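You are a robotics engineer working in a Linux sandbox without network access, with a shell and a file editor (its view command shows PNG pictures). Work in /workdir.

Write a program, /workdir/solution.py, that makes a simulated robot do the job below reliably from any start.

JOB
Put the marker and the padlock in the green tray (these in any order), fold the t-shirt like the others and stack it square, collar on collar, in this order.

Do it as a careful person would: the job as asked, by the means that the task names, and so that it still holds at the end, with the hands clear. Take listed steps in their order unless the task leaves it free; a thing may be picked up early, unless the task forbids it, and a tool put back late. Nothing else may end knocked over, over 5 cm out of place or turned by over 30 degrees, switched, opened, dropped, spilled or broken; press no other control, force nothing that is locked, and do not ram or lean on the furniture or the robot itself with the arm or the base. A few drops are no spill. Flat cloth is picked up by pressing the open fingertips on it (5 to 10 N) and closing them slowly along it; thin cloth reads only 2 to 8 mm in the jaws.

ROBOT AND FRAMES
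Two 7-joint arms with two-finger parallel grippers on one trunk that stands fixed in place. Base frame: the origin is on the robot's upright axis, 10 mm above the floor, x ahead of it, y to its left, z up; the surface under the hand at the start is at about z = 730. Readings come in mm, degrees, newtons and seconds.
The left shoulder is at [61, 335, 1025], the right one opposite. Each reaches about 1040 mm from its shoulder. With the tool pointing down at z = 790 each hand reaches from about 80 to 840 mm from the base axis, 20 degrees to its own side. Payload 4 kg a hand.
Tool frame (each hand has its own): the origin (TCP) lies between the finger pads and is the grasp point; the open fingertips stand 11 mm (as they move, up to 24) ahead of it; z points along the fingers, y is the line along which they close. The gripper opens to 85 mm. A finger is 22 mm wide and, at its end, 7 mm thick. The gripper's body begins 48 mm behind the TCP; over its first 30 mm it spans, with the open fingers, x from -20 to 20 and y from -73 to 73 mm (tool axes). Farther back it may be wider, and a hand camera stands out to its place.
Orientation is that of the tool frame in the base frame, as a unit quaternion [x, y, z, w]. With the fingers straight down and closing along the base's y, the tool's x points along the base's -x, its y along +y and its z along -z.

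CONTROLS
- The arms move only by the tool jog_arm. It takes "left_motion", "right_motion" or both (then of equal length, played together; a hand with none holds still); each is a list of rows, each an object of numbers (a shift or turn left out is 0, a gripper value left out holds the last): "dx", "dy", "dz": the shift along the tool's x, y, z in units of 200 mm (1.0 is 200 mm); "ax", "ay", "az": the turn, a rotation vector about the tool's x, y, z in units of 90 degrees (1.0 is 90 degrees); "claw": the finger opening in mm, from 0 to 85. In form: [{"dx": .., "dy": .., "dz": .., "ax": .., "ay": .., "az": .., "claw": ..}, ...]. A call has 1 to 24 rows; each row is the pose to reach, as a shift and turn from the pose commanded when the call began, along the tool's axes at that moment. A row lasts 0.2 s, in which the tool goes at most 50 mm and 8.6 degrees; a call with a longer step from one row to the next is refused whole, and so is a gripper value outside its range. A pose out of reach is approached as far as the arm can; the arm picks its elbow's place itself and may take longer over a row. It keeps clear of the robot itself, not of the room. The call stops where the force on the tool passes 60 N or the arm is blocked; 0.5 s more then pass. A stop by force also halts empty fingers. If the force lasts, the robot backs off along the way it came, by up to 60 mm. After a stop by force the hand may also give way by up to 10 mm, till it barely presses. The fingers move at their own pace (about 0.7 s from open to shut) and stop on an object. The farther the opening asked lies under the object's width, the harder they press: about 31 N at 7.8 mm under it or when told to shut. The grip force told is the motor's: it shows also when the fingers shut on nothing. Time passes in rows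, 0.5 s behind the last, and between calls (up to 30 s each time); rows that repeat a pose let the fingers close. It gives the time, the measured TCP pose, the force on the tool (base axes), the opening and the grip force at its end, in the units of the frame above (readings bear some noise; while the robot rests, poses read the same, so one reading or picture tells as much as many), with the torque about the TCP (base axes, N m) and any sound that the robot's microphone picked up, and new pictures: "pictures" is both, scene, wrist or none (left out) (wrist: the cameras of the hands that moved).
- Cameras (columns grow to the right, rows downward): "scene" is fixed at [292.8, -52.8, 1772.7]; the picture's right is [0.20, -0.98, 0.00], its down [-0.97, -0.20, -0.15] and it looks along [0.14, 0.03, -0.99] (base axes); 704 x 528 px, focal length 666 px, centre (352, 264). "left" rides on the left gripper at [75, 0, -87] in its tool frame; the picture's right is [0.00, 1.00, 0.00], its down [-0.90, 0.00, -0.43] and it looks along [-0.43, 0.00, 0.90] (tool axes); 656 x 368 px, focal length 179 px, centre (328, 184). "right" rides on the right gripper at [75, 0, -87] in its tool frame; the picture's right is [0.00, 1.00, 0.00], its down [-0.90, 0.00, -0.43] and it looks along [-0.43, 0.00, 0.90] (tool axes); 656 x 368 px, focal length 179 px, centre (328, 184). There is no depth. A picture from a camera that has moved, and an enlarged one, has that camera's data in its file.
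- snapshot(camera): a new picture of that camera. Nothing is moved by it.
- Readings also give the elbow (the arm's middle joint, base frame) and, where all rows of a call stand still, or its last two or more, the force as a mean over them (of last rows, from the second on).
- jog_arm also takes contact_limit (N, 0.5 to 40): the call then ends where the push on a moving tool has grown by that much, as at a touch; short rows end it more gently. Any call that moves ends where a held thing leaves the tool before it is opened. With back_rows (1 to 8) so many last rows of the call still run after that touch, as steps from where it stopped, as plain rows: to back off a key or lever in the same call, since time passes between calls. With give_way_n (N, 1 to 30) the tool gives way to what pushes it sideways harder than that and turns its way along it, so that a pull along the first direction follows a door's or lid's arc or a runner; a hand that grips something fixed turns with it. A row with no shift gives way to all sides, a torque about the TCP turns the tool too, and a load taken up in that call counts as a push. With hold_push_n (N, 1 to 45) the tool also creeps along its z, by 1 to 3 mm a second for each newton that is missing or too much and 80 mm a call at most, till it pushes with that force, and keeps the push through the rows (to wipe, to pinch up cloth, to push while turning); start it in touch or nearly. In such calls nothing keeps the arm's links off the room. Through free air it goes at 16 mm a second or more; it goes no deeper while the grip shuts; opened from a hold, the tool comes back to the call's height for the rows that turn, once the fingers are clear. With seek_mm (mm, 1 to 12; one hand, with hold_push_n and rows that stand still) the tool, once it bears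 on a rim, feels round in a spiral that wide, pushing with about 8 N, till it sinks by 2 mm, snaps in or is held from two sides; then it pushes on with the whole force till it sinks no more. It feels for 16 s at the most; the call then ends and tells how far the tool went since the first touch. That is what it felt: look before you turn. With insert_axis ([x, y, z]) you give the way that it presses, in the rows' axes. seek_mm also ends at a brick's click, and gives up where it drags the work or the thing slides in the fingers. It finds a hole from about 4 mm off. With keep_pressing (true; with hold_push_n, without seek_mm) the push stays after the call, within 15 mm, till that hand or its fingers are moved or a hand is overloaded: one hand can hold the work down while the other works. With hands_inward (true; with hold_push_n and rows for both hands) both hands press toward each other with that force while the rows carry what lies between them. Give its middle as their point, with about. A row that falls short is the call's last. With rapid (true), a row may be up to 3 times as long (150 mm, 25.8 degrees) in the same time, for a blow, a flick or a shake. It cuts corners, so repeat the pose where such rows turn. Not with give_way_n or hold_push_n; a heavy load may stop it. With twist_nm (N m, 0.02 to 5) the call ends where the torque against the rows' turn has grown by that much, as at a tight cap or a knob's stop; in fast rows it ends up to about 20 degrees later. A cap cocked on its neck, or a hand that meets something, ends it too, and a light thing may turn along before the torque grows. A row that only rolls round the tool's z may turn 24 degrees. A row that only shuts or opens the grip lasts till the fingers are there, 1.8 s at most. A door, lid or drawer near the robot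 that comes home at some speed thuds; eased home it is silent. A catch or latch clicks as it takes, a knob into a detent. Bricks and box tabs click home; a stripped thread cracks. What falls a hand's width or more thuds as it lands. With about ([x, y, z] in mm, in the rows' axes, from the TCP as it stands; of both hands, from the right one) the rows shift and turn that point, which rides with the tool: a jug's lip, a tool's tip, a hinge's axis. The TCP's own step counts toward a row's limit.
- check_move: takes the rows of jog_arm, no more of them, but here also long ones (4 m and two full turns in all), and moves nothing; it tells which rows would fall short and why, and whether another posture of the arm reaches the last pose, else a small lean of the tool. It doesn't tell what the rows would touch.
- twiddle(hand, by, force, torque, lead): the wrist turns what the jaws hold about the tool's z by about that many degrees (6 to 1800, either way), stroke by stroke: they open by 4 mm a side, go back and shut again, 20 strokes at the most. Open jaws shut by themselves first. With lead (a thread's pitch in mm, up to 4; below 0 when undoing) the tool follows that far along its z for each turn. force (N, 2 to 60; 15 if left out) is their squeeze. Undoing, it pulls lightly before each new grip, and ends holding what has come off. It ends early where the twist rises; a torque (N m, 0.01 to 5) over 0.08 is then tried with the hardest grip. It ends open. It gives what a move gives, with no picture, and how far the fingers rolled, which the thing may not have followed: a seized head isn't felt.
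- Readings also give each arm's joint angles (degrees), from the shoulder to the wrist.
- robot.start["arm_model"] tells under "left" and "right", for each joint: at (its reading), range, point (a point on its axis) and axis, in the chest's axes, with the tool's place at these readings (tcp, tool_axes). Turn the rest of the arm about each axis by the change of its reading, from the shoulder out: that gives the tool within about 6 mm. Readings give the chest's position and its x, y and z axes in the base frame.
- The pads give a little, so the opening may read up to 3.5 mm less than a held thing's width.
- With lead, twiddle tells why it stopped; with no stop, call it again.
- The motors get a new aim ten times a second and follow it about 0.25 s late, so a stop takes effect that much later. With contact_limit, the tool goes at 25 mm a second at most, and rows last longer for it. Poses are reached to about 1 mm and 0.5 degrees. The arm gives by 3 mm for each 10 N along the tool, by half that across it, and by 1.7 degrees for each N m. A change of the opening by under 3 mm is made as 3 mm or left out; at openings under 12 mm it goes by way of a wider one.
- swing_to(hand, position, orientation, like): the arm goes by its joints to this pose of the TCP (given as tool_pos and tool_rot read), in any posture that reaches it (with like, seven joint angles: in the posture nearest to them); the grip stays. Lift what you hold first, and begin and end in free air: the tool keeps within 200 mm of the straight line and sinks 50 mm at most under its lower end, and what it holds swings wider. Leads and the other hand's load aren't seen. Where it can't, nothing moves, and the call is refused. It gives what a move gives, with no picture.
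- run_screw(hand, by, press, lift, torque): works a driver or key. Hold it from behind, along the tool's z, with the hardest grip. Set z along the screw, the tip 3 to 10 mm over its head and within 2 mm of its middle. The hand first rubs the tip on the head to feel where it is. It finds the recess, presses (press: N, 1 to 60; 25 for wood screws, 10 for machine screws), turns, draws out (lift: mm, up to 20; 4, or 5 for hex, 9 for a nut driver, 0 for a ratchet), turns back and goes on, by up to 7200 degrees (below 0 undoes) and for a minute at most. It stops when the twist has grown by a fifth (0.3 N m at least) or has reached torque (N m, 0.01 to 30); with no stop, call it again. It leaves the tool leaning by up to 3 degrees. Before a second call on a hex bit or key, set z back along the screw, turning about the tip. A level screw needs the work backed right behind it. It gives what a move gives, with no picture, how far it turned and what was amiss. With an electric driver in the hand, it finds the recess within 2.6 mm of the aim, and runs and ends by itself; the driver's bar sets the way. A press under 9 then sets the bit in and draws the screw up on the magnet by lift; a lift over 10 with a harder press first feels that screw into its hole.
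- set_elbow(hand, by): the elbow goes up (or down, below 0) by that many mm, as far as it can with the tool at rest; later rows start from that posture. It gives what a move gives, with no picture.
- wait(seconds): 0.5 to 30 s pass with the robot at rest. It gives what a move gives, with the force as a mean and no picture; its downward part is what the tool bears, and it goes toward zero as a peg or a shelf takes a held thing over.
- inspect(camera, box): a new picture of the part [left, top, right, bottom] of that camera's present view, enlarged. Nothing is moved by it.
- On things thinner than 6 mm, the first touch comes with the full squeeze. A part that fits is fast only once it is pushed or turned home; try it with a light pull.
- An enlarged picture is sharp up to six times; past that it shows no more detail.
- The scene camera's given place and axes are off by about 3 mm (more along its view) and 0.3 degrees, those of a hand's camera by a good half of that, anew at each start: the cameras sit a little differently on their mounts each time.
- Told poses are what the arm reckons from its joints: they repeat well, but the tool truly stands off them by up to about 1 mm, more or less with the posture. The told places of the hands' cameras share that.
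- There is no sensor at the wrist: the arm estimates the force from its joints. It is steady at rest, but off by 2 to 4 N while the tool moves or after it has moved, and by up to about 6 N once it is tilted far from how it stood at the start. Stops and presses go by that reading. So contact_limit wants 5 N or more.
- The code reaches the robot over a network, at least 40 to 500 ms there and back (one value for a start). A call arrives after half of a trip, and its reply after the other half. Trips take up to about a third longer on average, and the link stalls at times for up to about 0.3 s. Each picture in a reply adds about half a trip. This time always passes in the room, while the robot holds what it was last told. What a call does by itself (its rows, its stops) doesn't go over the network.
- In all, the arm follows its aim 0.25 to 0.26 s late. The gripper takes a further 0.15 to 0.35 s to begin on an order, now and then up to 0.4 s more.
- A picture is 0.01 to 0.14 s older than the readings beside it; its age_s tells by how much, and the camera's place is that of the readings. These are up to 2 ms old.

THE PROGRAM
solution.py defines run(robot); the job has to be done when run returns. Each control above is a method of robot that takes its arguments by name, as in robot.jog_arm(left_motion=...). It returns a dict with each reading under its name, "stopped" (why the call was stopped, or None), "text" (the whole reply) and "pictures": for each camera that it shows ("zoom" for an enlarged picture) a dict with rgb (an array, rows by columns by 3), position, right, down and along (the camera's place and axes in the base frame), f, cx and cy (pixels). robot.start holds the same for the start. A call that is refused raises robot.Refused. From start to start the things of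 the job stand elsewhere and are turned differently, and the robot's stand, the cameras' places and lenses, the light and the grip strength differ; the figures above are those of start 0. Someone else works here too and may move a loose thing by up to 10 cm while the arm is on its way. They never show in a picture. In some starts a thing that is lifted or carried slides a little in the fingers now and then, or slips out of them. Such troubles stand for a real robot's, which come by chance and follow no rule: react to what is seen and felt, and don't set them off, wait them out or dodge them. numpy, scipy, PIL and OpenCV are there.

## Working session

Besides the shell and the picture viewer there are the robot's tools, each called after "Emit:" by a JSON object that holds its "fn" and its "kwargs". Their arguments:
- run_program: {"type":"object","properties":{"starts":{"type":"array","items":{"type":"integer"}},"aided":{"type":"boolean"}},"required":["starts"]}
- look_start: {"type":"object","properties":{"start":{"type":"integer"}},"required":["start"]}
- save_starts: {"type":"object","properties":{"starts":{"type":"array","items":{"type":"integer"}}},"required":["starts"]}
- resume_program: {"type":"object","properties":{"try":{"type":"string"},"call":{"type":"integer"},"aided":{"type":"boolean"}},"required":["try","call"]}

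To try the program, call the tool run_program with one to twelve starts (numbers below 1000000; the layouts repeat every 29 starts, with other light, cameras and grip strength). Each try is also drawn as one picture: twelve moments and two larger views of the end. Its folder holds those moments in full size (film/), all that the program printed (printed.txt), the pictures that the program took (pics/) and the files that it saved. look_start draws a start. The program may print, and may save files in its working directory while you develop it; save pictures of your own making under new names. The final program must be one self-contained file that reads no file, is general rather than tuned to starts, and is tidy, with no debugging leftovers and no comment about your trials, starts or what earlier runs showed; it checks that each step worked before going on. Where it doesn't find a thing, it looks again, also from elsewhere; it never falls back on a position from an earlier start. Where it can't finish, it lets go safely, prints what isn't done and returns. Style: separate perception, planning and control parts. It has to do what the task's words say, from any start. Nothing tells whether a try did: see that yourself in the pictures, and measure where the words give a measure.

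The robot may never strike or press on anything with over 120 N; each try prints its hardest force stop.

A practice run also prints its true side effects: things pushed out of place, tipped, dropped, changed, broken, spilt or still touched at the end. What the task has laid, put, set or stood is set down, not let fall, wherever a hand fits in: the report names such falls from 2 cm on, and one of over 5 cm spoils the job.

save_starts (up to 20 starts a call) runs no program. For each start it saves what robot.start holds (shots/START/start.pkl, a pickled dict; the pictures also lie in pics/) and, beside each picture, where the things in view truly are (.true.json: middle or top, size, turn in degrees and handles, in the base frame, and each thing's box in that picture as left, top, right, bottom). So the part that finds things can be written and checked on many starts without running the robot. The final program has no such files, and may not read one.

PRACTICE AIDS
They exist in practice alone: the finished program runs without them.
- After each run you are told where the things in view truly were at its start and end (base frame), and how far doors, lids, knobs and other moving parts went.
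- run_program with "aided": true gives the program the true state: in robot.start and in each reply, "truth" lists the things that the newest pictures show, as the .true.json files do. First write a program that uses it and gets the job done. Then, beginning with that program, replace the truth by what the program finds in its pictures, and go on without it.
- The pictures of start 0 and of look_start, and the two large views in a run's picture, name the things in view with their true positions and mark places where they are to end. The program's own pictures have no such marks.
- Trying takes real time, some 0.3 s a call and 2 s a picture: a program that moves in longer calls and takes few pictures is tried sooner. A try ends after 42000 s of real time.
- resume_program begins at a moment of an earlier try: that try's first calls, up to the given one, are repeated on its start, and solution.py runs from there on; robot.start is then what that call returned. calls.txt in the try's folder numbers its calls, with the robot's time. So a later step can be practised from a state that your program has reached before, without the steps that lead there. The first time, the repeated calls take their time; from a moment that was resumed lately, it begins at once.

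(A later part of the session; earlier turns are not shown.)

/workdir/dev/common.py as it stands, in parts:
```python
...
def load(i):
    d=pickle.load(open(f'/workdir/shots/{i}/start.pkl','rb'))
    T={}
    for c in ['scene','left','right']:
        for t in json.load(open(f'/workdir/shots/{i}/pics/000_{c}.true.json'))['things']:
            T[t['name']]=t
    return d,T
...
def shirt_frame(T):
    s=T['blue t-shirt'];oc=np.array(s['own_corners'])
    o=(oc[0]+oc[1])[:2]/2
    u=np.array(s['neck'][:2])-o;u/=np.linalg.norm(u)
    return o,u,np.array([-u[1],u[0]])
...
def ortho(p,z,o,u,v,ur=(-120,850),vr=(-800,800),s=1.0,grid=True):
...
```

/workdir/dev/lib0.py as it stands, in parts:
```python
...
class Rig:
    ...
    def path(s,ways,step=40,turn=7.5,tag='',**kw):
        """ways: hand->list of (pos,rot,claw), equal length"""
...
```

View /workdir/out/o.png

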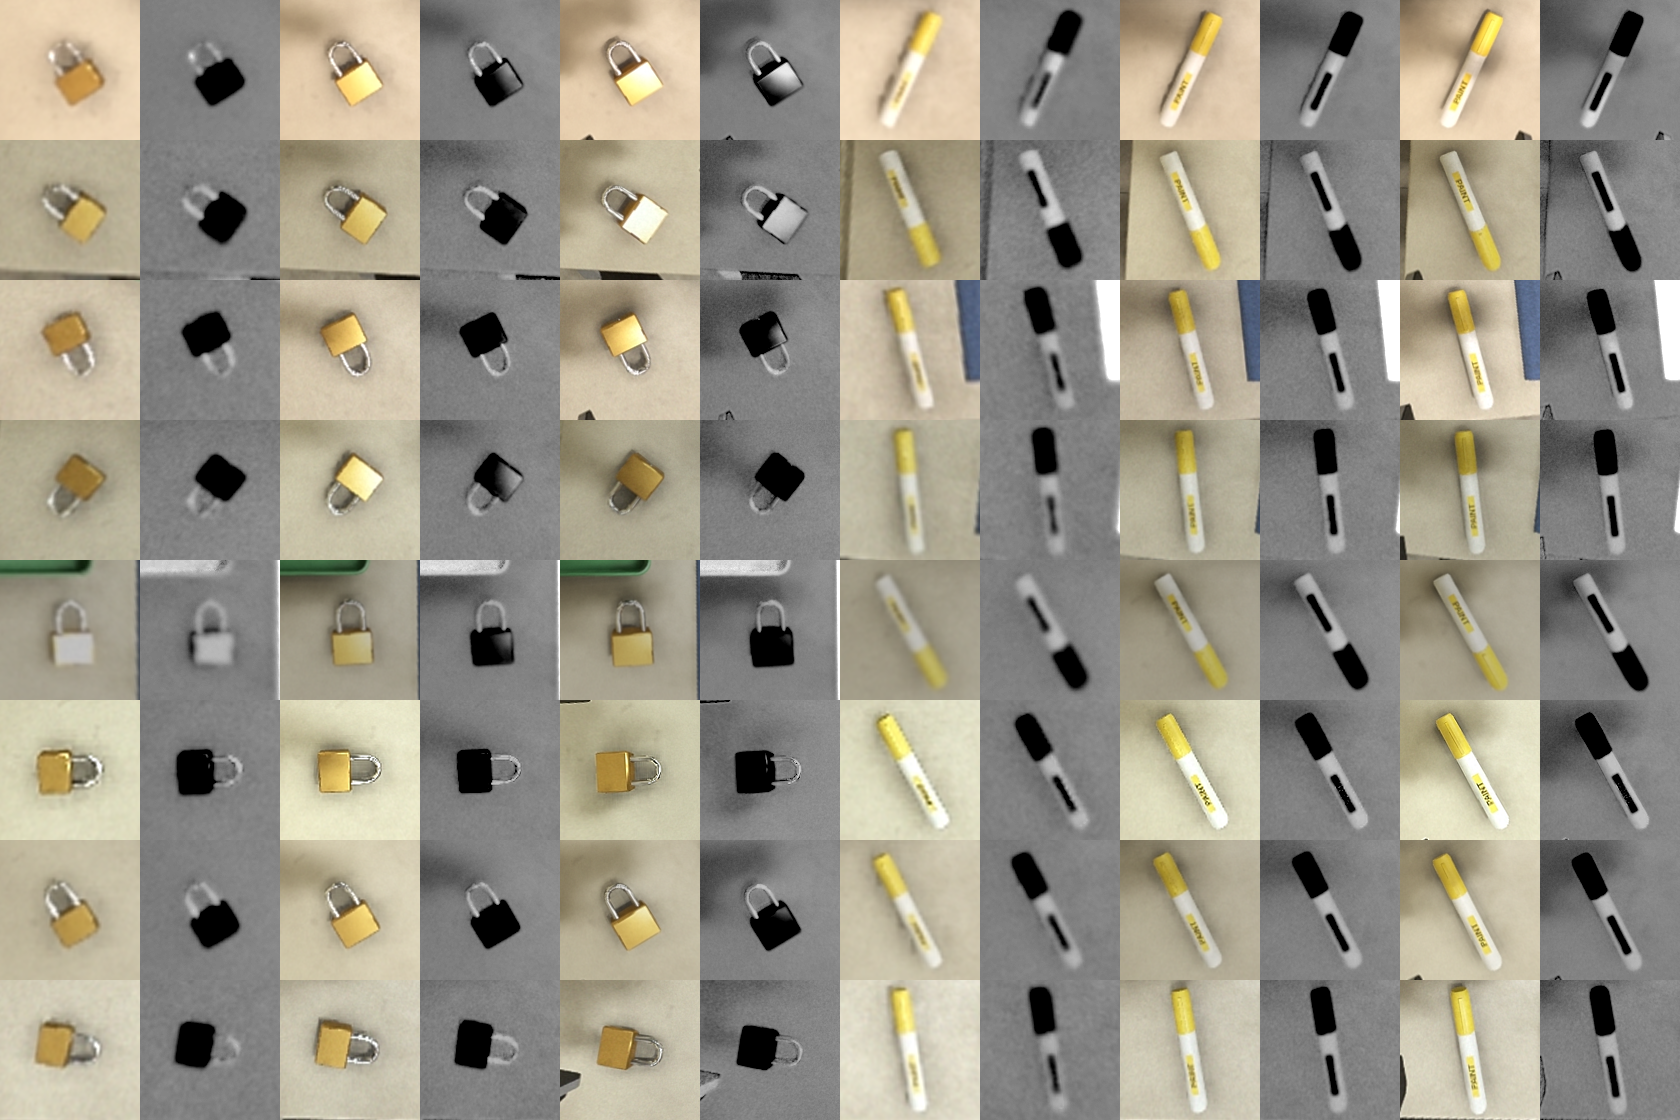

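```bash
mkdir -p /workdir/dev/src; cd /workdir/dev/src
cat > 00_head.py <<'E'
"""Put the marker and the padlock in the tray, then fold the t-shirt and stack it on its pile.

The shirt lies face down, the pile lies face up, and all collars point away from the robot.
So the shirt is folded in three two-handed moves:
  1. its left side is folded in;
  2. it is lifted by that crease and turned over onto its right side, which leaves a
     face-up strip with both sides tucked under;
  3. the strip is lifted by its middle, so that it hangs doubled, and is laid on the pile.

Parts: geometry, perception (pictures to places), planning (places to poses), control
(poses to robot calls) and the job itself. Units are mm, degrees and newtons.
"""
from collections import namedtuple

import cv2
import numpy as np
from scipy.spatial.transform import Rotation

HANDS = ("left", "right")
UP = np.array([0.0, 0.0, 1.0])


class Trouble(Exception):
    """A step did not work; the message tells what was seen or felt."""


E
cat > 10_geometry.py <<'E'
# ---------------------------------------------------------------------------------------
# Geometry
# ---------------------------------------------------------------------------------------

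def unit(vector):
    return np.asarray(vector, float) / np.linalg.norm(vector)


def bearing(vector):
    return float(np.degrees(np.arctan2(vector[1], vector[0])))


def nearest_angle(angle, wanted, period):
    """The angle that equals `angle` up to whole periods and is nearest to `wanted`."""
    return wanted + (angle - wanted + period / 2) % period - period / 2


def turn(axis, degrees):
    return Rotation.from_rotvec(unit(axis) * degrees, degrees=True)


def ease(share):
    return share * share * (3 - 2 * share)


class Frame:
    """A level frame: u runs along its yaw, v to the left of that and h up."""

    def __init__(self, origin, yaw=0.0):
        self.origin, self.yaw = np.array(origin, float), float(yaw)
        self.axes = turn(UP, yaw).as_matrix().T
        self.ahead, self.left = self.axes[:2]

    def __call__(self, u, v, h=0.0):
        return self.origin + np.stack(np.broadcast_arrays(u, v, h), -1) @ self.axes

    def local(self, points):
        return (np.asarray(points) - self.origin) @ self.axes.T


E
cat > 20_perception.py <<'E'
# ---------------------------------------------------------------------------------------
# Perception
# ---------------------------------------------------------------------------------------

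# The frame of a Box lies in its middle, with u along its length.
Box = namedtuple("Box", "frame length width")
# The frame of a Shirt lies in the middle of its hem, with u toward the collar.
Shirt = namedtuple("Shirt", "frame length width cuff")

WORKSPACE = ((130, 1200), (-1100, 700))
TABLE_HEIGHTS = np.arange(700.0, 781.0)
CELL = 2.0
GOOD_MATCH = 0.55


def raster(frame, u_range, v_range, cell=CELL):
    """Points of a level grid; rows run along u and columns along v."""
    return frame(*np.meshgrid(np.arange(*u_range, cell), np.arange(*v_range, cell), indexing="ij"))


def sample(picture, image, points):
    """Values of a wrist picture's `image` at a grid of points, and where the hand leaves them in view."""
    rays = points - np.array(picture["position"])
    depth = np.maximum(rays @ np.array(picture["along"]), 1e-3)
    col = picture["cx"] + picture["f"] * (rays @ np.array(picture["right"])) / depth
    row = picture["cy"] + picture["f"] * (rays @ np.array(picture["down"])) / depth
    across, below = (col - picture["cx"]) / picture["f"], (row - picture["cy"]) / picture["f"]
    behind_hand = (below > 0.08) & (np.abs(across) < 0.6 + 1.2 * below)
    inside = (col > 1) & (col < image.shape[1] - 1) & (row > 1) & (row < image.shape[0] - 1)
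    values = cv2.remap(image.astype(np.float32), (col - 0.5).astype(np.float32),
                       (row - 0.5).astype(np.float32), cv2.INTER_LINEAR)
    return values, inside & ~behind_hand


def channels(picture):
    return cv2.split(cv2.GaussianBlur(np.asarray(picture["rgb"], np.float32), (0, 0), 0.6))


def blueness(picture):
    red, _, blue = channels(picture)
    return np.clip(0.5 + 4 * ((blue - red - 4) / (blue + red + 10) - 0.03), 0, 1)


def greenness(picture):
    red, green, blue = channels(picture)
    other = np.maximum(red, blue)
    return np.clip(0.5 + 6 * ((green - other - 2) / (green + other + 10) - 0.04), 0, 1)


def outlines(pictures, colour, heights, least_area):
    """Outlines, largest first, of what has the colour at these heights in all pictures that show it."""
    points = raster(Frame([0, 0, heights[0]]), *WORKSPACE)
    shown, ruled_out = np.zeros((2, *points.shape[:2]), bool)
    for picture in pictures:
        image = colour(picture)
        for height in heights:
            values, seen = sample(picture, image, points + UP * (height - heights[0]))
            shown |= seen
            ruled_out |= seen & (values < 0.5)
    mask = cv2.morphologyEx((shown & ~ruled_out).astype(np.uint8), cv2.MORPH_OPEN, np.ones((3, 3)))
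    contours = cv2.findContours(mask, cv2.RETR_EXTERNAL, cv2.CHAIN_APPROX_NONE)[0]
    return [points[c[:, 0, 1], c[:, 0, 0]] for c in sorted(contours, key=cv2.contourArea, reverse=True)
            if cv2.contourArea(c) * CELL ** 2 > least_area]


def stereo_height(pictures, points, heights):
    """The height at which the pictures agree best on where the cloth is blue."""
    images = [blueness(picture) for picture in pictures]

    def disagreement(height):
        level = points * [1, 1, 0] + UP * height
        values, seen = map(np.array, zip(*(sample(p, i, level) for p, i in zip(pictures, images))))
        mean = (values * seen).sum(0) / np.maximum(seen.sum(0), 1)
        return (seen * (values - mean) ** 2).sum() / max(np.maximum(seen.sum(0) - 1, 0).sum(), 1)

    return float(min(heights, key=disagreement))


def side_lines(local, u_from, u_to):
    """Lines v(u) along the left and the right side of an outline that is given in a frame."""
    stations, left, right = [], [], []
    for u in np.arange(u_from, u_to, 8.0):
        across = local[np.abs(local[:, 0] - u) < 2 * CELL, 1]
        if len(across) > 1:
            stations.append(u)
            left.append(across.max())
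            right.append(across.min())
    if len(stations) < 5:
        raise Trouble("the cloth shows no straight sides")
    stations = np.array(stations)
    first, second = np.triu_indices(len(stations), 1)
    lines = []
    for side in map(np.array, (left, right)):
        slope = np.median((side[second] - side[first]) / (stations[second] - stations[first]))
        lines.append(np.polynomial.Polynomial([np.median(side - slope * stations), slope]))
    return lines


def fit_box(outline, yaw, straight=(0.06, 0.8)):
    """The box round a garment that lies roughly along `yaw`; its sides are straight over that share of its length."""
    frame = Frame(outline.mean(0), yaw)
    for _ in range(3):
        local = frame.local(outline)
        near, far = local[:, 0].min(), local[:, 0].max()
        left, right = side_lines(local, *(near + share * (far - near) for share in straight))
        axis = (left + right) / 2
        width = (left - right)(near + np.mean(straight) * (far - near))
        near_edge = (local[:, 0] < (near + far) / 2) & (np.abs(local[:, 1] - axis(near)) < 0.4 * width)
        if near_edge.any():
            near = np.median(local[near_edge, 0])
        middle = (near + far) / 2
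        frame = Frame(frame(middle, axis(middle)), frame.yaw + bearing([1, axis(1) - axis(0)]))
    return Box(frame, far - near, width)


def find_garments(pictures, height):
    """Outlines of the spread shirt and of the pile."""
    found = outlines(pictures, blueness, [height], 50000)
    if len(found) < 2:
        raise Trouble("the t-shirt and its pile are not both in view")
    return found[:2]


def find_table_height(pictures):
    rim = find_garments(pictures, TABLE_HEIGHTS.mean())[0][::3]
    outward = rim - rim.mean(0)
    outward /= np.linalg.norm(outward, axis=1, keepdims=True)
    band = rim[:, None] + outward[:, None] * np.arange(-30, 21, CELL)[:, None]
    return stereo_height(pictures, band, TABLE_HEIGHTS) - 1.5


def find_shirt(pictures, table):
    outline = find_garments(pictures, table + 1.5)[0]
    box = fit_box(outline, 0.0, (0.1, 0.5))
    frame = Frame(box.frame(-box.length / 2, 0, -1.5), box.frame.yaw)
    local = frame.local(outline)
    return Shirt(frame, box.length, box.width, local[local[:, 1] > local[:, 1].max() - CELL].mean(0)[:2])


def find_pile(pictures, rough, table):
    """The top of the pile, which was last seen as the box `rough`."""
    print_area = raster(rough.frame, (-0.4 * rough.length, 0.3 * rough.length), (-0.33 * rough.width, 0.33 * rough.width))
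    top = stereo_height(pictures, print_area, table + np.arange(5.0, 90.0))
    return fit_box(outline_near(pictures, top, rough.frame.origin), rough.frame.yaw)


def outline_near(pictures, height, point):
    found = outlines(pictures, blueness, [height], 50000)
    if not found:
        raise Trouble("no garment is in view")
    return min(found, key=lambda outline: np.linalg.norm(outline.mean(0) - point))


def find_tray(pictures, table):
    """The tray, with u pointing to the robot's right."""
    for outline in outlines(pictures, greenness, [table + 8, table + 30], 9000):
        centre, (length, width), yaw = cv2.minAreaRect(outline[:, :2].astype(np.float32))
        if length < width:
            length, width, yaw = width, length, yaw + 90
        if 150 < length < 260 and 100 < width < 180:
            return Box(Frame([*centre, table], nearest_angle(yaw, -90, 180)), length, width)
    raise Trouble("the green tray is not in view")


def marker_look(u, v):
    """Where a marker shows yellow, white and either of them; u points to the cap."""
    cap = (u > 18) & (u < 60) & (np.abs(v) < 9.5)
    barrel = (u > -60) & (u <= 18) & (np.abs(v) < 8.5)
    label = barrel & (u > -42) & (u < 4)
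    return cap, barrel & ~label, label


def padlock_look(u, v):
    """The same for a padlock, whose brass may glint white; u points to the shackle."""
    body = (u > -32.5) & (u < 1) & (np.abs(v) < 20)
    shackle = (u >= 1) & (np.abs(np.hypot(np.maximum(u - 18, 0), v) - 11.5) < 3.5)
    return np.zeros_like(body), shackle, body


def stencil(look, yaw, cell):
    """Weights on the yellow and white maps: a perfect match on a bare top sums to 1."""
    reach = cell * np.ceil(72 / cell)
    grid = raster(Frame([0, 0, 0]), (-reach, reach + cell / 2), (-reach, reach + cell / 2), cell)
    local = Frame([0, 0, 0], yaw).local(grid)
    yellow, white, either = look(local[..., 0], local[..., 1])
    shape = yellow | white | either
    gap = cv2.distanceTransform((~shape).astype(np.uint8), cv2.DIST_L2, 3) * cell
    around = 0.8 * ((gap > 0) & (gap < 10))
    weights = np.dstack([1.0 * (yellow | either) - white - around, 1.0 * (white | either) - yellow - around])
    return cv2.GaussianBlur((weights / shape.sum()).astype(np.float32), (0, 0), 1.5 / cell)


def find_thing(pictures, look, around, radius):
    """The frame of the best match for `look` within `radius` of a point of the table, or None."""
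    cell = 1.5 if radius < 200 else 2.5
    span = (-radius - 72, radius + 72)
    points = raster(Frame(around + UP * 11), span, span, cell)
    stencils = {yaw: stencil(look, yaw, cell) for yaw in range(0, 360, 4 if radius < 200 else 10)}
    best_score, best = GOOD_MATCH, None
    for picture in pictures:
        red, _, blue = channels(picture)
        coloured = (blueness(picture) > 0.6) | (greenness(picture) > 0.5) | (red < 60)
        tint, seen = sample(picture, np.log((blue + 4) / (red + 4)), points)
        plain = seen & (sample(picture, coloured, points)[0] < 0.5)
        if plain.mean() < 0.05:
            continue
        counts, edges = np.histogram(tint[plain], np.arange(-0.8, 0.2, 0.02))
        tint -= edges[np.convolve(counts, [1, 2, 1], "same").argmax()] + 0.01
        maps = np.dstack([np.clip(-tint / 0.15 - 0.4, 0, 1) * plain, np.clip(tint / 0.06 - 0.5, 0, 1) * plain])
        for yaw, weights in stencils.items():
            _, score, _, (col, row) = cv2.minMaxLoc(cv2.matchTemplate(maps.astype(np.float32), weights, cv2.TM_CCORR))
            if score > best_score:
                half = len(weights) // 2
                best_score, best = score, Frame(points[row + half, col + half] - UP * 11, yaw)
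                best.score = score  #DBG
    return best


E
cd /workdir; cat dev/src/[012]*.py > dev/per.py; cat > dev/t2.py <<'E'
import sys,time;sys.path.insert(0,'dev')
from common import load,pickle,shirt_frame
from per import *
import per
per.GOOD_MATCH=.2
np.set_printoptions(precision=1,suppress=True)
for s in (0,1,2,3,5,10,16,21):
    D=pickle.load(open(f'runs/010_start{s}/views.pkl','rb'));d,T=load(s)
    V={t:p for t,p,_ in D};z=T['green tray']['foot_top_z'][0]
    t=time.time()
    P=[V[k] for k in('things','near','far','pile1')]
    zt=find_table_height(P);sh=find_shirt(P,zt);o,u,v=shirt_frame(T)
    print(s,'dz',zt-z,'shirt',sh.frame.local([*o,z]),'%.1f'%(sh.frame.yaw-bearing(u)),'%.0f %.0f'%sh[1:3],sh.cuff,'t %.1f'%(time.time()-t))
    rough=fit_box(find_garments(P,zt+20)[1],sh.frame.yaw)
    pl=find_pile([V[k] for k in('near','pile1','pile2')],rough,zt)
    tr=[x for tg,_,tt in D if tg=='pile1' for x in tt if 'folded' in x['name']]
    print('   pile %.0f %.0f'%pl[1:],[(pl.frame.local(x['centre']),round(nearest_angle(x['yaw']-pl.frame.yaw,0,90),1)) for x in tr], pl.frame.origin[2]-z)
    ty=find_tray([V['things']],zt);print('   tray',ty.frame.local(T['green tray']['centre']),'%.0f %.0f'%ty[1:],round(nearest_angle(T['green tray']['yaw']-ty.frame.yaw,0,180),1))
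    for n,l in(('padlock',padlock_look),('marker',marker_look)):
        o=[]
        for k,c,r in(('things',ty.frame.origin,380),(n+'0',np.r_[T[n]['centre'][:2],zt],130),(n+'1',np.r_[T[n]['centre'][:2],zt],130)):
            t=time.time();f=find_thing([V[k]],l,c,r)
            o.append(f"{f.local(T[n]['centre'])[:2]} {nearest_angle(T[n]['yaw']+90*(n=='padlock')-f.yaw,0,180):.0f} s{f.score:.2f} t{time.time()-t:.1f}")
        print('   ',n,*o,sep=' | ')
E
python dev/t2.py
```

```text
0 dz -0.5 shirt [-6.  -2.8  0.5] 0.2 695 485 [523.1 374.5] t 0.2
   pile 301 269 [(array([-20.4,   1.2,  -5.5]), -0.3), (array([ -3.3,   6.8, -25.5]), -2.3)] 35.5
   tray [ 2.  -1.  15.5] 176 116 -1.0
    | padlock | [-1.3  0.8] 3 s0.59 t0.4 | [-0.7 -0.2] 5 s0.53 t0.3 | [-11.5  -0.5] 1 s0.48 t0.3
    | marker | [0.8 0.8] -5 s0.49 t0.4 | [0.5 1.3] -1 s0.59 t0.3 | [0.1 2.7] -5 s0.35 t0.3
1 dz 1.5 shirt [-3.2 -3.4 -1.5] -0.1 695 487 [522.1 375.9] t 0.2
   pile 349 272 [(array([ 3.1, -0.5, -3.5]), -0.6), (array([ 19.9,   3.2, -24.5]), -2.6)] 33.5
   tray [ 1.1 -0.5 13.5] 180 120 -0.1
    | padlock | [-0.7  1.5] 5 s0.67 t0.4 | [-0.3  2.2] -1 s0.69 t0.3 | [-12.3   1.3] -1 s0.52 t0.3
    | marker | [ 0.9 -0.8] 2 s0.57 t0.4 | [-0.4 -2.5] 2 s0.57 t0.3 | [-41.4   1.8] 2 s0.32 t0.3
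2 dz -0.5 shirt [-3.3 -0.3  0.5] -0.3 697 490 [524.8 378.5] t 0.2
   pile 345 280 [(array([-3.4, -1.3, -8.5]), 2.6), (array([ 13.9,   3.6, -28.5]), 0.6)] 37.5
   tray [-0.5  0.3 15.5] 180 119 0.1
    | padlock | [-0.  -3.5] -4 s0.65 t0.4 | [ 1.3 -1.8] -2 s0.71 t0.3 | [ 2.  -0.5] -2 s0.52 t0.3
    | marker | [1.6 2.1] -5 s0.45 t0.4 | [0.2 2.5] -1 s0.62 t0.3 | [0.2 2.5] -1 s0.48 t0.3
3 dz -1.5 shirt [-5.1 -1.1  1.5] 0.1 692 489 [523.8 374.5] t 0.2
   pile 340 266 [(array([ 4.7, -0.2, -5.5]), 0.1), (array([ 22.3,   4.7, -26.5]), -1.9)] 35.5
   tray [ 1.8  1.3 16.5] 181 121 0.3
    | padlock | [0.1 1.4] 2 s0.58 t0.4 | [-0.6  2. ] -6 s0.49 t0.3 | [-31.3  -1.1] -2 s0.55 t0.3
    | marker | [1.9 1.8] -3 s0.44 t0.4 | [1.1 0.9] -1 s0.59 t0.3 | [1.1 0.9] -1 s0.44 t0.3
5 dz -2.5 shirt [-0.5  5.5  2.5] 0.1 701 492 [527.3 379.6] t 0.2
   pile 348 267 [(array([ 2.8,  2.6, -4.5]), -0.7), (array([ 18.5,  10.3, -24.5]), -2.7)] 33.5
   tray [-1.   1.  17.5] 182 122 0.0
    | padlock | [4.5 4. ] 4 s0.57 t0.4 | [-21.8 -17. ] 84 s0.54 t0.3 | [-2.  1.] 4 s0.49 t0.3
    | marker | [-3.1  0.6] -1 s0.56 t0.4 | [-3.4 -1. ] 1 s0.62 t0.3 | [-37.7   1.4] 5 s0.35 t0.3
10 dz 0.5 shirt [-3.5  3.7 -0.5] 0.1 695 488 [524.1 377. ] t 0.2
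   pile 303 267 [(array([-20.4,   2.3,  -6.5]), 0.1), (array([ -3.1,   7.5, -27.5]), -2.9)] 36.5
   tray [-0.7  0.6 14.5] 182 122 -0.3
    | padlock | [-0.6  0.2] -7 s0.54 t0.4 | [0.6 0.9] -3 s0.63 t0.3 | [-23.  -2.] 13 s0.47 t0.3
    | marker | [5.5 3.4] -1 s0.57 t0.4 | [3.  2.9] -3 s0.57 t0.3 | [1.7 3.7] -3 s0.39 t0.3
16 dz -0.5 shirt [-1.8 -3.6  0.5] -0.2 696 492 [525.9 378.1] t 0.2
   pile 345 271 [(array([ 2.8, -1.2, -3.5]), 0.4), (array([ 19.5,   2.7, -23.5]), -2.6)] 32.5
   tray [ 3.8 -0.2 15.5] 182 121 0.3
    | padlock | [ 0.2 -2.2] 1 s0.66 t0.4 | [-0.1 -2.2] 3 s0.59 t0.3 | [-129.9  -32.5] -77 s0.51 t0.3
    | marker | [-0.2 -0.8] -3 s0.54 t0.4 | [ 0.6 -0.9] -1 s0.59 t0.3 | [-0.1 -2.2] -1 s0.43 t0.3
21 dz -0.5 shirt [-0.7 -0.4  0.5] -0.2 697 494 [523.3 379.3] t 0.2
   pile 342 268 [(array([ 5.9, -0.4, -7.5]), 0.1), (array([ 22.8,   4.6, -27.5]), -2.9)] 36.5
   tray [ 1.5 -0.7 15.5] 182 121 0.6
    | padlock | [ 2.  -2.5] 0 s0.58 t0.4 | [ 2.6 -3.1] 0 s0.70 t0.3 | [-2.4 -0.9] 0 s0.64 t0.3
    | marker | [0.4 0.9] 0 s0.48 t0.4 | [-0.3  1.1] -2 s0.44 t0.3 | [81.2  2.7] 2 s0.29 t0.3
```

```bash
cd /workdir; cat > dev/t3.py <<'E'
import sys;sys.path.insert(0,'dev')
from common import *
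rows=[]
for s in (0,2,10):
    D=pickle.load(open(f'runs/010_start{s}/views.pkl','rb'));d,T=load(s)
    V={t:p for t,p,_ in D};z=T['green tray']['foot_top_z'][0]
    tr=[x for tg,_,tt in D if tg=='pile1' for x in tt if 'folded' in x['name']];print(tr)
    c=tr[0]['centre'];y=np.radians((tr[0]['yaw']+45)%90-45);u=np.array([np.cos(y),np.sin(y)]);v=np.array([-u[1],u[0]])
    row=[]
    for t in('things','near','pile1','pile2'):
        im=ortho(V[t],z+36,c,u,v,(-230,230),(-200,200),1,False)
        cv2.rectangle(im,(200-143,230-186),(200+143,230+186),(255,0,0),1)
        row.append(im)
    rows.append(np.hstack(row))
    o,u,v=shirt_frame(T)
    for t in('things','near'):
        im=ortho(V[t],z+1,o,u,v,(150,200),(236,266),2,False).mean(0).round().astype(int);print(t,im.T)
cv2.imwrite('out/o.png',np.vstack(rows)[...,::-1])
E
python dev/t3.py
```

```text
[{'name': 'folded blue t-shirt', 'centre': [471.0, -736.0, 760.0], 'size': [286.0, 372.0, 20.0], 'yaw': -89.0, 'tilt': 0, 'foot_top_z': [750.0, 770.0]}, {'name': 'folded blue t-shirt', 'centre': [488.0, -730.0, 740.0], 'size': [286.0, 372.0, 20.0], 'yaw': -91.0, 'tilt': 0, 'foot_top_z': [727.0, 752.0]}]
things [[231 232 231 229 227 229 232 221 162  98  78  85  89  91  91]
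 [211 211 210 208 206 208 211 203 151  95  82  94 100 102 102]
 [182 182 181 179 178 179 185 182 141  99  97 115 123 127 127]]
near [[183 184 185 185 186 188 183 159 119  87  75  76  77  76  74]
 [170 171 172 172 173 175 171 151 116  88  81  85  87  87  85]
 [144 145 146 147 148 151 150 136 111  95  96 104 108 109 107]]
[{'name': 'folded blue t-shirt', 'centre': [565.0, -737.0, 763.0], 'size': [286.0, 372.0, 20.0], 'yaw': -84.0, 'tilt': 0, 'foot_top_z': [753.0, 773.0]}, {'name': 'folded blue t-shirt', 'centre': [582.0, -731.0, 743.0], 'size': [286.0, 372.0, 20.0], 'yaw': -86.0, 'tilt': 0, 'foot_top_z': [730.0, 755.0]}]
things [[203 203 205 204 202 201 201 204 196 131  74  65  73  76  78]
 [192 192 193 194 192 190 190 193 188 129  78  74  86  91  93]
 [170 170 171 171 169 167 167 173 173 124  86  92 110 117 121]]
near [[189 190 191 192 193 193 195 196 189 153 105  81  79  82  82]
 [178 178 179 180 181 181 183 185 179 147 105  86  89  94  95]
 [150 151 151 152 153 153 155 160 159 136 105  97 107 115 117]]
[{'name': 'folded blue t-shirt', 'centre': [488.0, -527.0, 762.0], 'size': [286.0, 372.0, 20.0], 'yaw': -87.0, 'tilt': 0, 'foot_top_z': [752.0, 771.0]}, {'name': 'folded blue t-shirt', 'centre': [505.0, -521.0, 741.0], 'size': [286.0, 372.0, 20.0], 'yaw': -90.0, 'tilt': 0, 'foot_top_z': [729.0, 754.0]}]
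things [[222 223 225 225 224 223 222 222 238 215  83  65  86  90  93]
 [222 223 224 225 224 223 222 221 239 219  93  81 106 112 116]
 [198 198 199 200 199 198 196 196 217 207  96  96 130 140 145]]
near [[228 228 229 230 231 231 232 234 233 208 156 115 105 108 109]
 [217 218 218 219 220 220 221 224 224 202 155 122 117 124 127]
 [188 188 189 190 191 191 192 196 199 186 150 129 134 146 151]]
```

View /workdir/out/o.png

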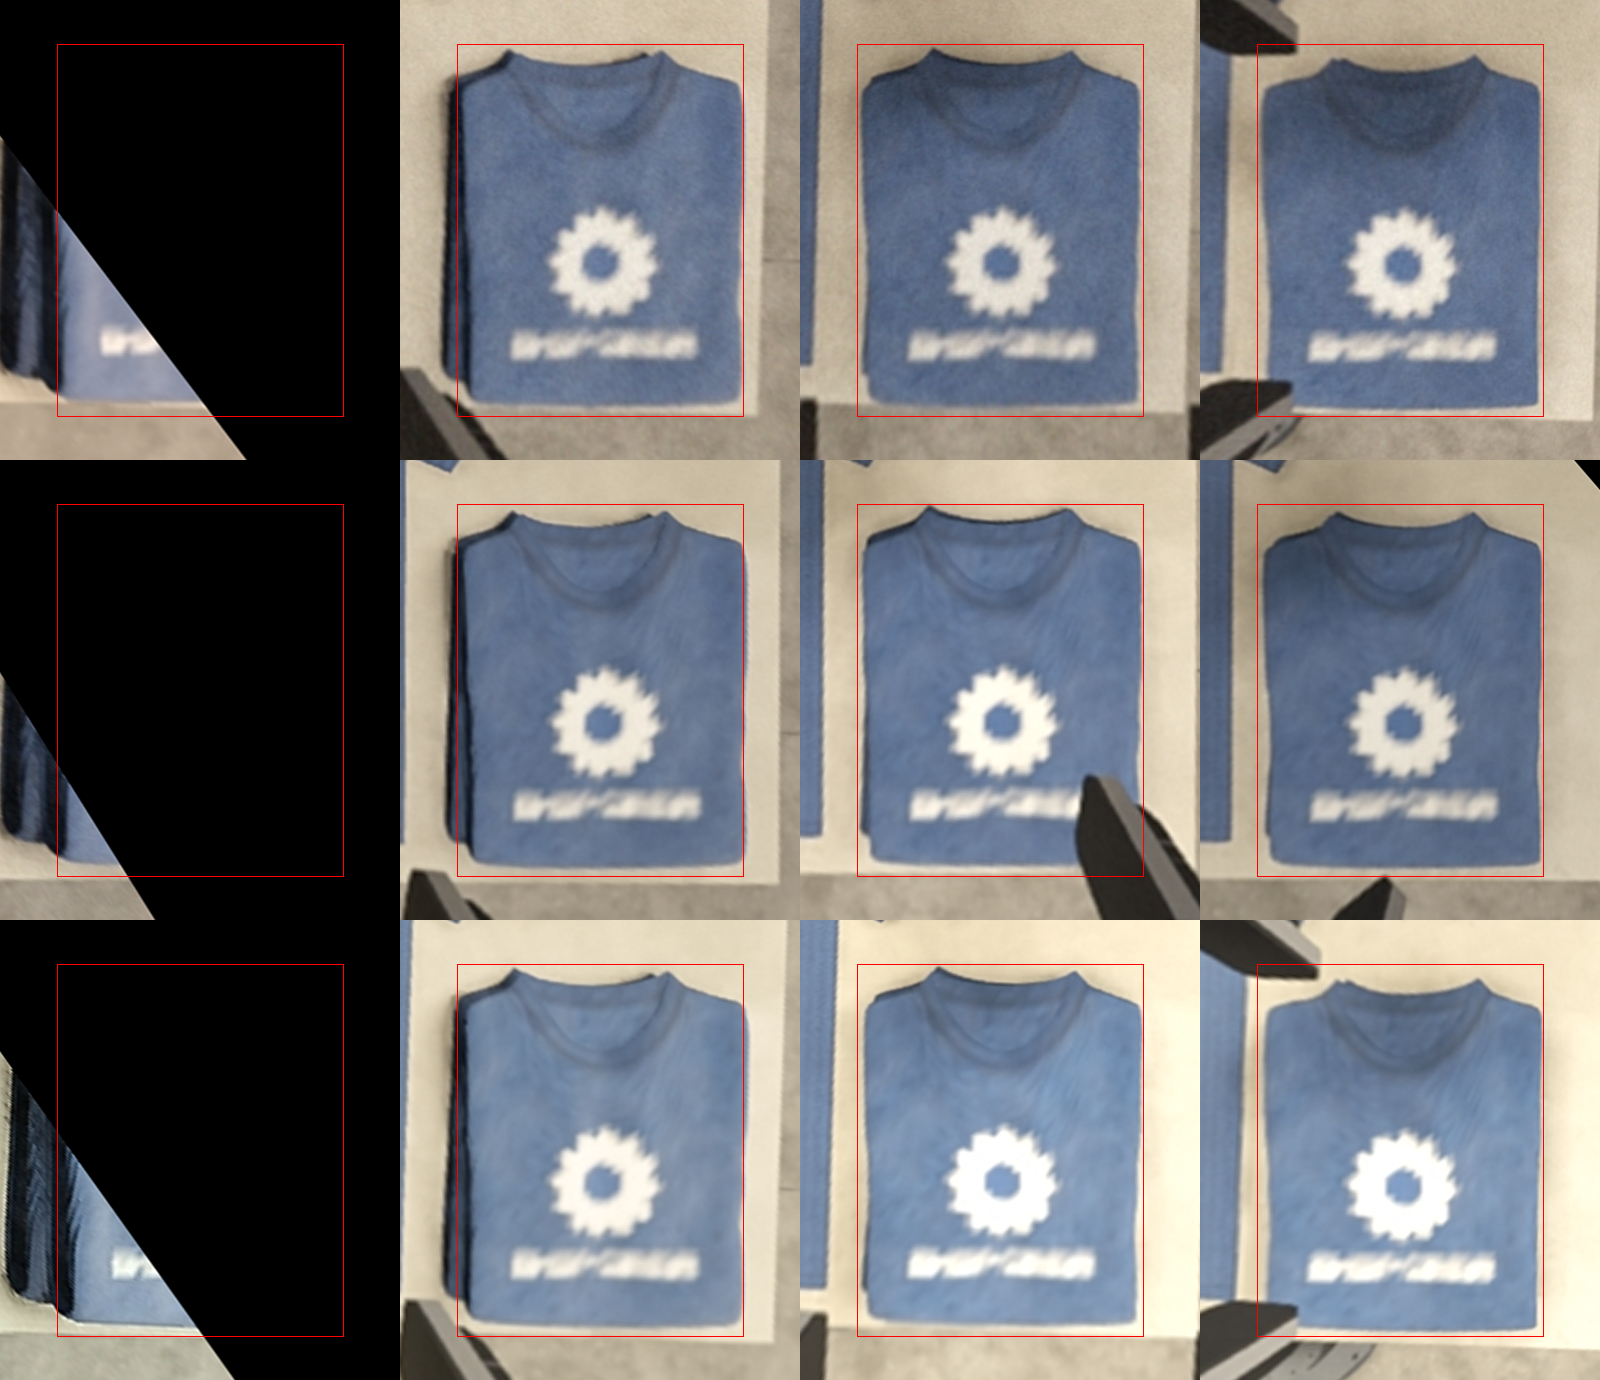

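```bash
cd /workdir; cat > dev/t1.py <<'E'
import sys;sys.path.insert(0,'dev')
from common import *
from per import *
rows=[];acc={}
for s in (0,1,2,3,5,10,16,21):
    D=pickle.load(open(f'runs/010_start{s}/views.pkl','rb'));d,T=load(s)
    V={t:p for t,p,_ in D};z=T['green tray']['foot_top_z'][0]
    for n in('padlock','marker'):
        c=np.array(T[n]['centre']);c[2]=z+11
        for t in('things',n+'0'):
            best=None
            for fl in(0,180):
                pts=raster(Frame(c,T[n]['yaw']+90*(n=='padlock')+fl),(-75,75),(-45,45),.5)
                r,g,b=channels(V[t]);ti=sample(V[t],np.log((b+4)/(r+4)),pts)[0];ti-=np.median(ti)
                lu=sample(V[t],np.log(r+g),pts)[0];lu-=np.median(lu)
                k=np.minimum(ti[150:],0).sum()*(1 if n=='marker' else -1)
                if best is None or k<best[0]:best=(k,ti,lu)
            acc.setdefault((n,t),[]).append(best[1:])
            print(s,t,n,'tint %.2f %.2f noise %.3f'%(np.percentile(best[1],1),np.percentile(best[1],99),best[1][:,:20].std()),end=' | ')
    print()
row=[]
for k,v in acc.items():
    m=np.median(v,0);row+=[np.clip(128+m[0]*300,0,255),np.clip(128+m[1]*300,0,255)]
im=np.hstack(row).astype('u1');im[::20,::20]=0
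cv2.imwrite('out/o.png',im)
E
python dev/t1.py
```

```text
0 things padlock tint -0.76 0.05 noise 0.007 | 0 padlock0 padlock tint -0.51 0.11 noise 0.011 | 0 things marker tint -0.77 0.17 noise 0.008 | 0 marker0 marker tint -1.01 0.16 noise 0.010 | 
1 things padlock tint -0.58 0.10 noise 0.005 | 1 padlock0 padlock tint -0.57 0.12 noise 0.041 | 1 things marker tint -0.62 0.18 noise 0.033 | 1 marker0 marker tint -0.77 0.16 noise 0.026 | 
2 things padlock tint -0.80 0.09 noise 0.008 | 2 padlock0 padlock tint -0.73 0.10 noise 0.040 | 2 things marker tint -0.76 0.11 noise 0.013 | 2 marker0 marker tint -0.99 0.14 noise 0.009 | 
3 things padlock tint -0.83 0.05 noise 0.013 | 3 padlock0 padlock tint -0.49 0.06 noise 0.013 | 3 things marker tint -0.66 0.10 noise 0.006 | 3 marker0 marker tint -0.97 0.13 noise 0.008 | 
5 things padlock tint -0.14 0.19 noise 0.009 | 5 padlock0 padlock tint -0.54 0.23 noise 0.009 | 5 things marker tint -0.51 0.13 noise 0.008 | 5 marker0 marker tint -0.72 0.14 noise 0.035 | 
10 things padlock tint -0.77 0.06 noise 0.007 | 10 padlock0 padlock tint -0.76 0.09 noise 0.009 | 10 things marker tint -0.72 0.12 noise 0.006 | 10 marker0 marker tint -0.92 0.16 noise 0.017 | 
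16 things padlock tint -0.69 0.09 noise 0.006 | 16 padlock0 padlock tint -0.64 0.08 noise 0.007 | 16 things marker tint -0.71 0.11 noise 0.008 | 16 marker0 marker tint -1.01 0.14 noise 0.012 | 
21 things padlock tint -0.74 0.05 noise 0.007 | 21 padlock0 padlock tint -0.70 0.10 noise 0.008 | 21 things marker tint -0.70 0.09 noise 0.007 | 21 marker0 marker tint -0.85 0.12 noise 0.009 | 
```

View /workdir/out/o.png

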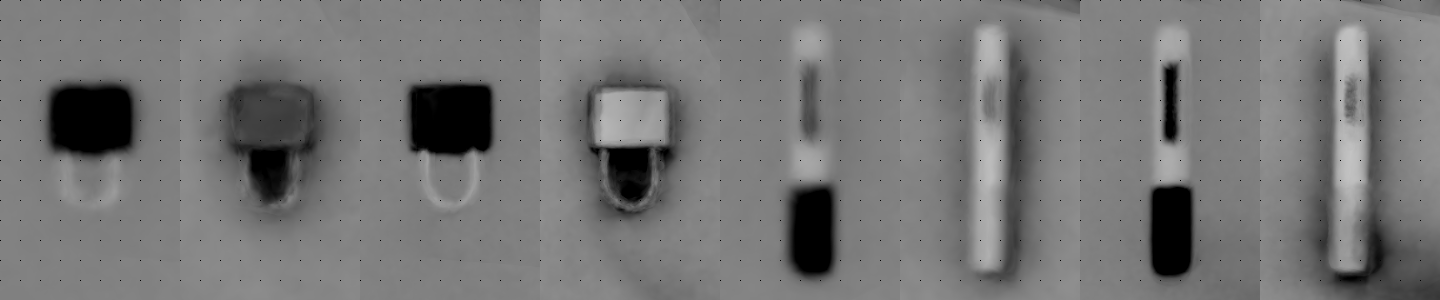

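```bash
cd /workdir; python - <<'E'
import re
p='dev/src/20_perception.py';s=open(p).read()
a=s.index('def blueness');b=s.index('def greenness')
s=s[:a]+'''def blueness(picture):
    """How much of each pixel is blue cloth. Colour tells the inside, the sharper red channel the edge."""
    red, _, blue = channels(picture)
    inside = (blue - red - 4 > 0.06 * (blue + red)).astype(np.float32)
    window = np.ones((7, 7))
    light, dark = cv2.dilate(red, window), cv2.erode(red, window)
    edge = (light - red) / np.maximum(light - dark, 0.4 * light + 1)
    return np.maximum(inside, cv2.dilate(inside, window) * edge)


'''+s[b:]
a=s.index('def outlines');b=s.index('    contours = cv2.findContours')
s=s[:a]+'''def outlines(pictures, colour, heights, least_area):
    """Outlines, largest first, of what has the colour at all these heights. Near pictures count most."""
    points = raster(Frame([0, 0, heights[0]]), *WORKSPACE)
    votes = np.zeros(points.shape[:2])
    for picture in pictures:
        image = colour(picture)
        values, seen = zip(*(sample(picture, image, points + UP * (h - heights[0])) for h in heights))
        nearness = 400 / np.linalg.norm(points - np.array(picture["position"]), axis=-1)
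        votes += np.all(seen, 0) * nearness ** 8 * (np.min(values, 0) - 0.5)
    mask = cv2.morphologyEx((votes > 0).astype(np.uint8), cv2.MORPH_OPEN, np.ones((3, 3)))
'''+s[b:]
s=s.replace("around = 0.8 * ((gap > 0) & (gap < 10))","around = np.interp(gap, [0.5, 4, 10, 14], [0, 0.8, 0.8, 0])")
s=s.replace("np.clip(-tint / 0.15 - 0.4, 0, 1) * plain, np.clip(tint / 0.06 - 0.5, 0, 1) * plain","np.interp(tint, [-0.3, -0.08], [1, 0]), np.interp(tint, [0.015, 0.055], [0, 1])")
s=s.replace("[0, 1])])\n        for yaw","[0, 1])])\n        maps *= plain[..., None]\n        for yaw")
s=s.replace("label = barrel & (u > -42) & (u < 4)","label = (u > -45) & (u < -3) & (np.abs(v) < 6)")
s=s.replace("body = (u > -32.5) & (u < 1) & (np.abs(v) < 20)","body = (u > -33) & (u < 1) & (np.abs(v) < 21)").replace("- 11.5) < 3.5","- 12.5) < 3.5")
s=s.replace("(u > 18) & (u < 60) & (np.abs(v) < 9.5)","(u > 18) & (u < 62) & (np.abs(v) < 11)").replace("(u > -60) & (u <= 18) & (np.abs(v) < 8.5)","(u > -62) & (u <= 18) & (np.abs(v) < 10)")
open(p,'w').write(s)
E
cat dev/src/[012]*.py > dev/per.py; sed -i "s/,(n+'1',np.r_\[T\[n\]\['centre'\]\[:2\],zt\],130))/)/" dev/t2.py; python dev/t2.py
```

```text
0 dz -0.5 shirt [-2.   1.5  0.5] 0.6 702 498 [531. 379.] t 0.4
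   pile 308 274 [(array([-24.8,   0.3,  -5.5]), -0.6), (array([ -7.7,   5.8, -25.5]), -2.6)] 35.5
   tray [ 2.  -1.  15.5] 176 116 -1.0
    | padlock | [-1.3  0.8] 3 s0.70 t0.4 | [-2.   0.6] 1 s0.53 t0.3
    | marker | [0.8 0.8] -5 s0.61 t0.4 | [ 1.1 -0.1] -1 s0.69 t0.3
1 dz 1.5 shirt [-0.2 -1.2 -1.5] 0.0 700 496 [527.  378.8] t 0.3
   pile 358 276 [(array([-1. , -1.1, -3.5]), -0.8), (array([ 15.9,   2.6, -24.5]), -2.8)] 33.5
   tray [ 1.1 -0.5 13.5] 180 120 -0.1
    | padlock | [-0.7  1.5] 5 s0.71 t0.4 | [-1.6  1.3] 3 s0.75 t0.3
    | marker | [ 0.9 -0.8] 2 s0.67 t0.4 | [-1.3 -0.5] -2 s0.60 t0.3
2 dz -0.5 shirt [-1.9  2.5  0.5] 0.2 701 499 [528.5 380.6] t 0.3
   pile 350 285 [(array([-4.9, -2.5, -8.5]), 2.6), (array([ 12.4,   2.5, -28.5]), 0.6)] 37.5
   tray [-0.5  0.3 15.5] 180 119 0.1
    | padlock | [-0.  -3.5] -4 s0.76 t0.4 | [ 1.3 -1.8] -2 s0.78 t0.3
    | marker | [-0.8  3. ] -5 s0.55 t0.4 | [0.2 2.5] -1 s0.67 t0.3
3 dz -2.5 shirt [ 0.9 -1.5  2.5] -0.1 704 497 [531.1 381.4] t 0.3
   pile 355 274 [(array([-0. , -0.4, -5.5]), -0.2), (array([ 17.6,   4.4, -26.5]), -2.2)] 35.5
   tray [ 2.   1.1 17.5] 181 122 0.1
    | padlock | [-1.7  0.3] -8 s0.68 t0.4 | [0.2 0.7] -6 s0.51 t0.3
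    | marker | [4.1 1.2] -3 s0.57 t0.4 | [ 0.9 -0.6] -1 s0.64 t0.3
5 dz -1.5 shirt [1.5 2.5 1.5] -0.4 704 496 [529. 382.] t 0.3
   pile 362 269 [(array([ 0.6,  2.1, -4.5]), -0.6), (array([ 16.3,   9.9, -24.5]), -2.6)] 33.5
   tray [ 0.   1.  16.5] 180 122 0.0
    | padlock | [2. 3.] 4 s0.60 t0.4 | [2.5 1. ] 4 s0.62 t0.3
    | marker | [-3.8 -0.7] -1 s0.64 t0.4 | [-3.4 -1. ] 1 s0.67 t0.3
10 dz 0.5 shirt [ 1.4  1.6 -0.5] -0.1 704 497 [529.2 380.4] t 0.3
   pile 312 273 [(array([-25.5,   1.3,  -5.5]), -0.1), (array([ -8.2,   6.4, -26.5]), -3.1)] 35.5
   tray [-0.7  0.6 14.5] 182 122 -0.3
    | padlock | [-0.7  0.1] 3 s0.71 t0.4 | [ 0.5 -0.5] 1 s0.77 t0.3
    | marker | [2.1 2.5] -1 s0.67 t0.4 | [2.1 1.7] 1 s0.64 t0.3
16 dz -0.5 shirt [-0.5 -3.1  0.5] -0.1 700 498 [526.7 381.5] t 0.3
   pile 355 275 [(array([-1. , -2.1, -3.5]), 0.6), (array([ 15.7,   1.8, -23.5]), -2.4)] 32.5
   tray [ 3.8 -0.2 15.5] 182 121 0.3
    | padlock | [ 0.2 -2.2] 1 s0.76 t0.4 | [-0.1 -2.2] 3 s0.73 t0.3
    | marker | [-0.2 -0.8] -3 s0.62 t0.4 | [-1.4 -1.5] -1 s0.68 t0.3
21 dz -0.5 shirt [0.3 0.  0.5] -0.0 698 496 [527.3 380.4] t 0.3
   pile 304 269 [(array([-22.9,  -0.6,  -7.5]), 0.2), (array([ -6. ,   4.4, -27.5]), -2.8)] 36.5
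   tray [ 1.5 -0.7 15.5] 182 121 0.6
    | padlock | [ 2.  -2.5] 0 s0.71 t0.4 | [ 2.6 -3.1] 0 s0.79 t0.3
    | marker | [0.4 0.9] 0 s0.54 t0.4 | [ 0.7 -2.1] 2 s0.48 t0.3
```

```bash
cd /workdir; sed -i 's/^        maps \*= plain\[..., None\]$/&\n        MAPS.append(maps)  #DBG/' dev/per.py; echo "MAPS=[]" >> dev/per.py; cat > dev/t1.py <<'E'
import sys;sys.path.insert(0,'dev')
from common import *
from per import *
rows=[]
for s in (0,3,5,21):
    D=pickle.load(open(f'runs/010_start{s}/views.pkl','rb'));d,T=load(s)
    V={t:p for t,p,_ in D};z=T['green tray']['foot_top_z'][0]
    MAPS.clear()
    find_thing([V['things']],marker_look,np.r_[T['green tray']['centre'][:2],z],380)
    for n in('padlock','marker'):
        find_thing([V[n+'0']],marker_look,np.r_[T[n]['centre'][:2],z],130)
    rows.append(np.vstack([cv2.resize(np.dstack([m[...,1],m.max(2),m.max(2)])*255,(340,340)) for m in MAPS]))
cv2.imwrite('out/o.png',np.hstack(rows))
E
python dev/t1.py
```

```text
[ WARN:0@4.738] global loadsave.cpp:1063 imwrite_ Unsupported depth image for selected encoder is fallbacked to CV_8U.
```

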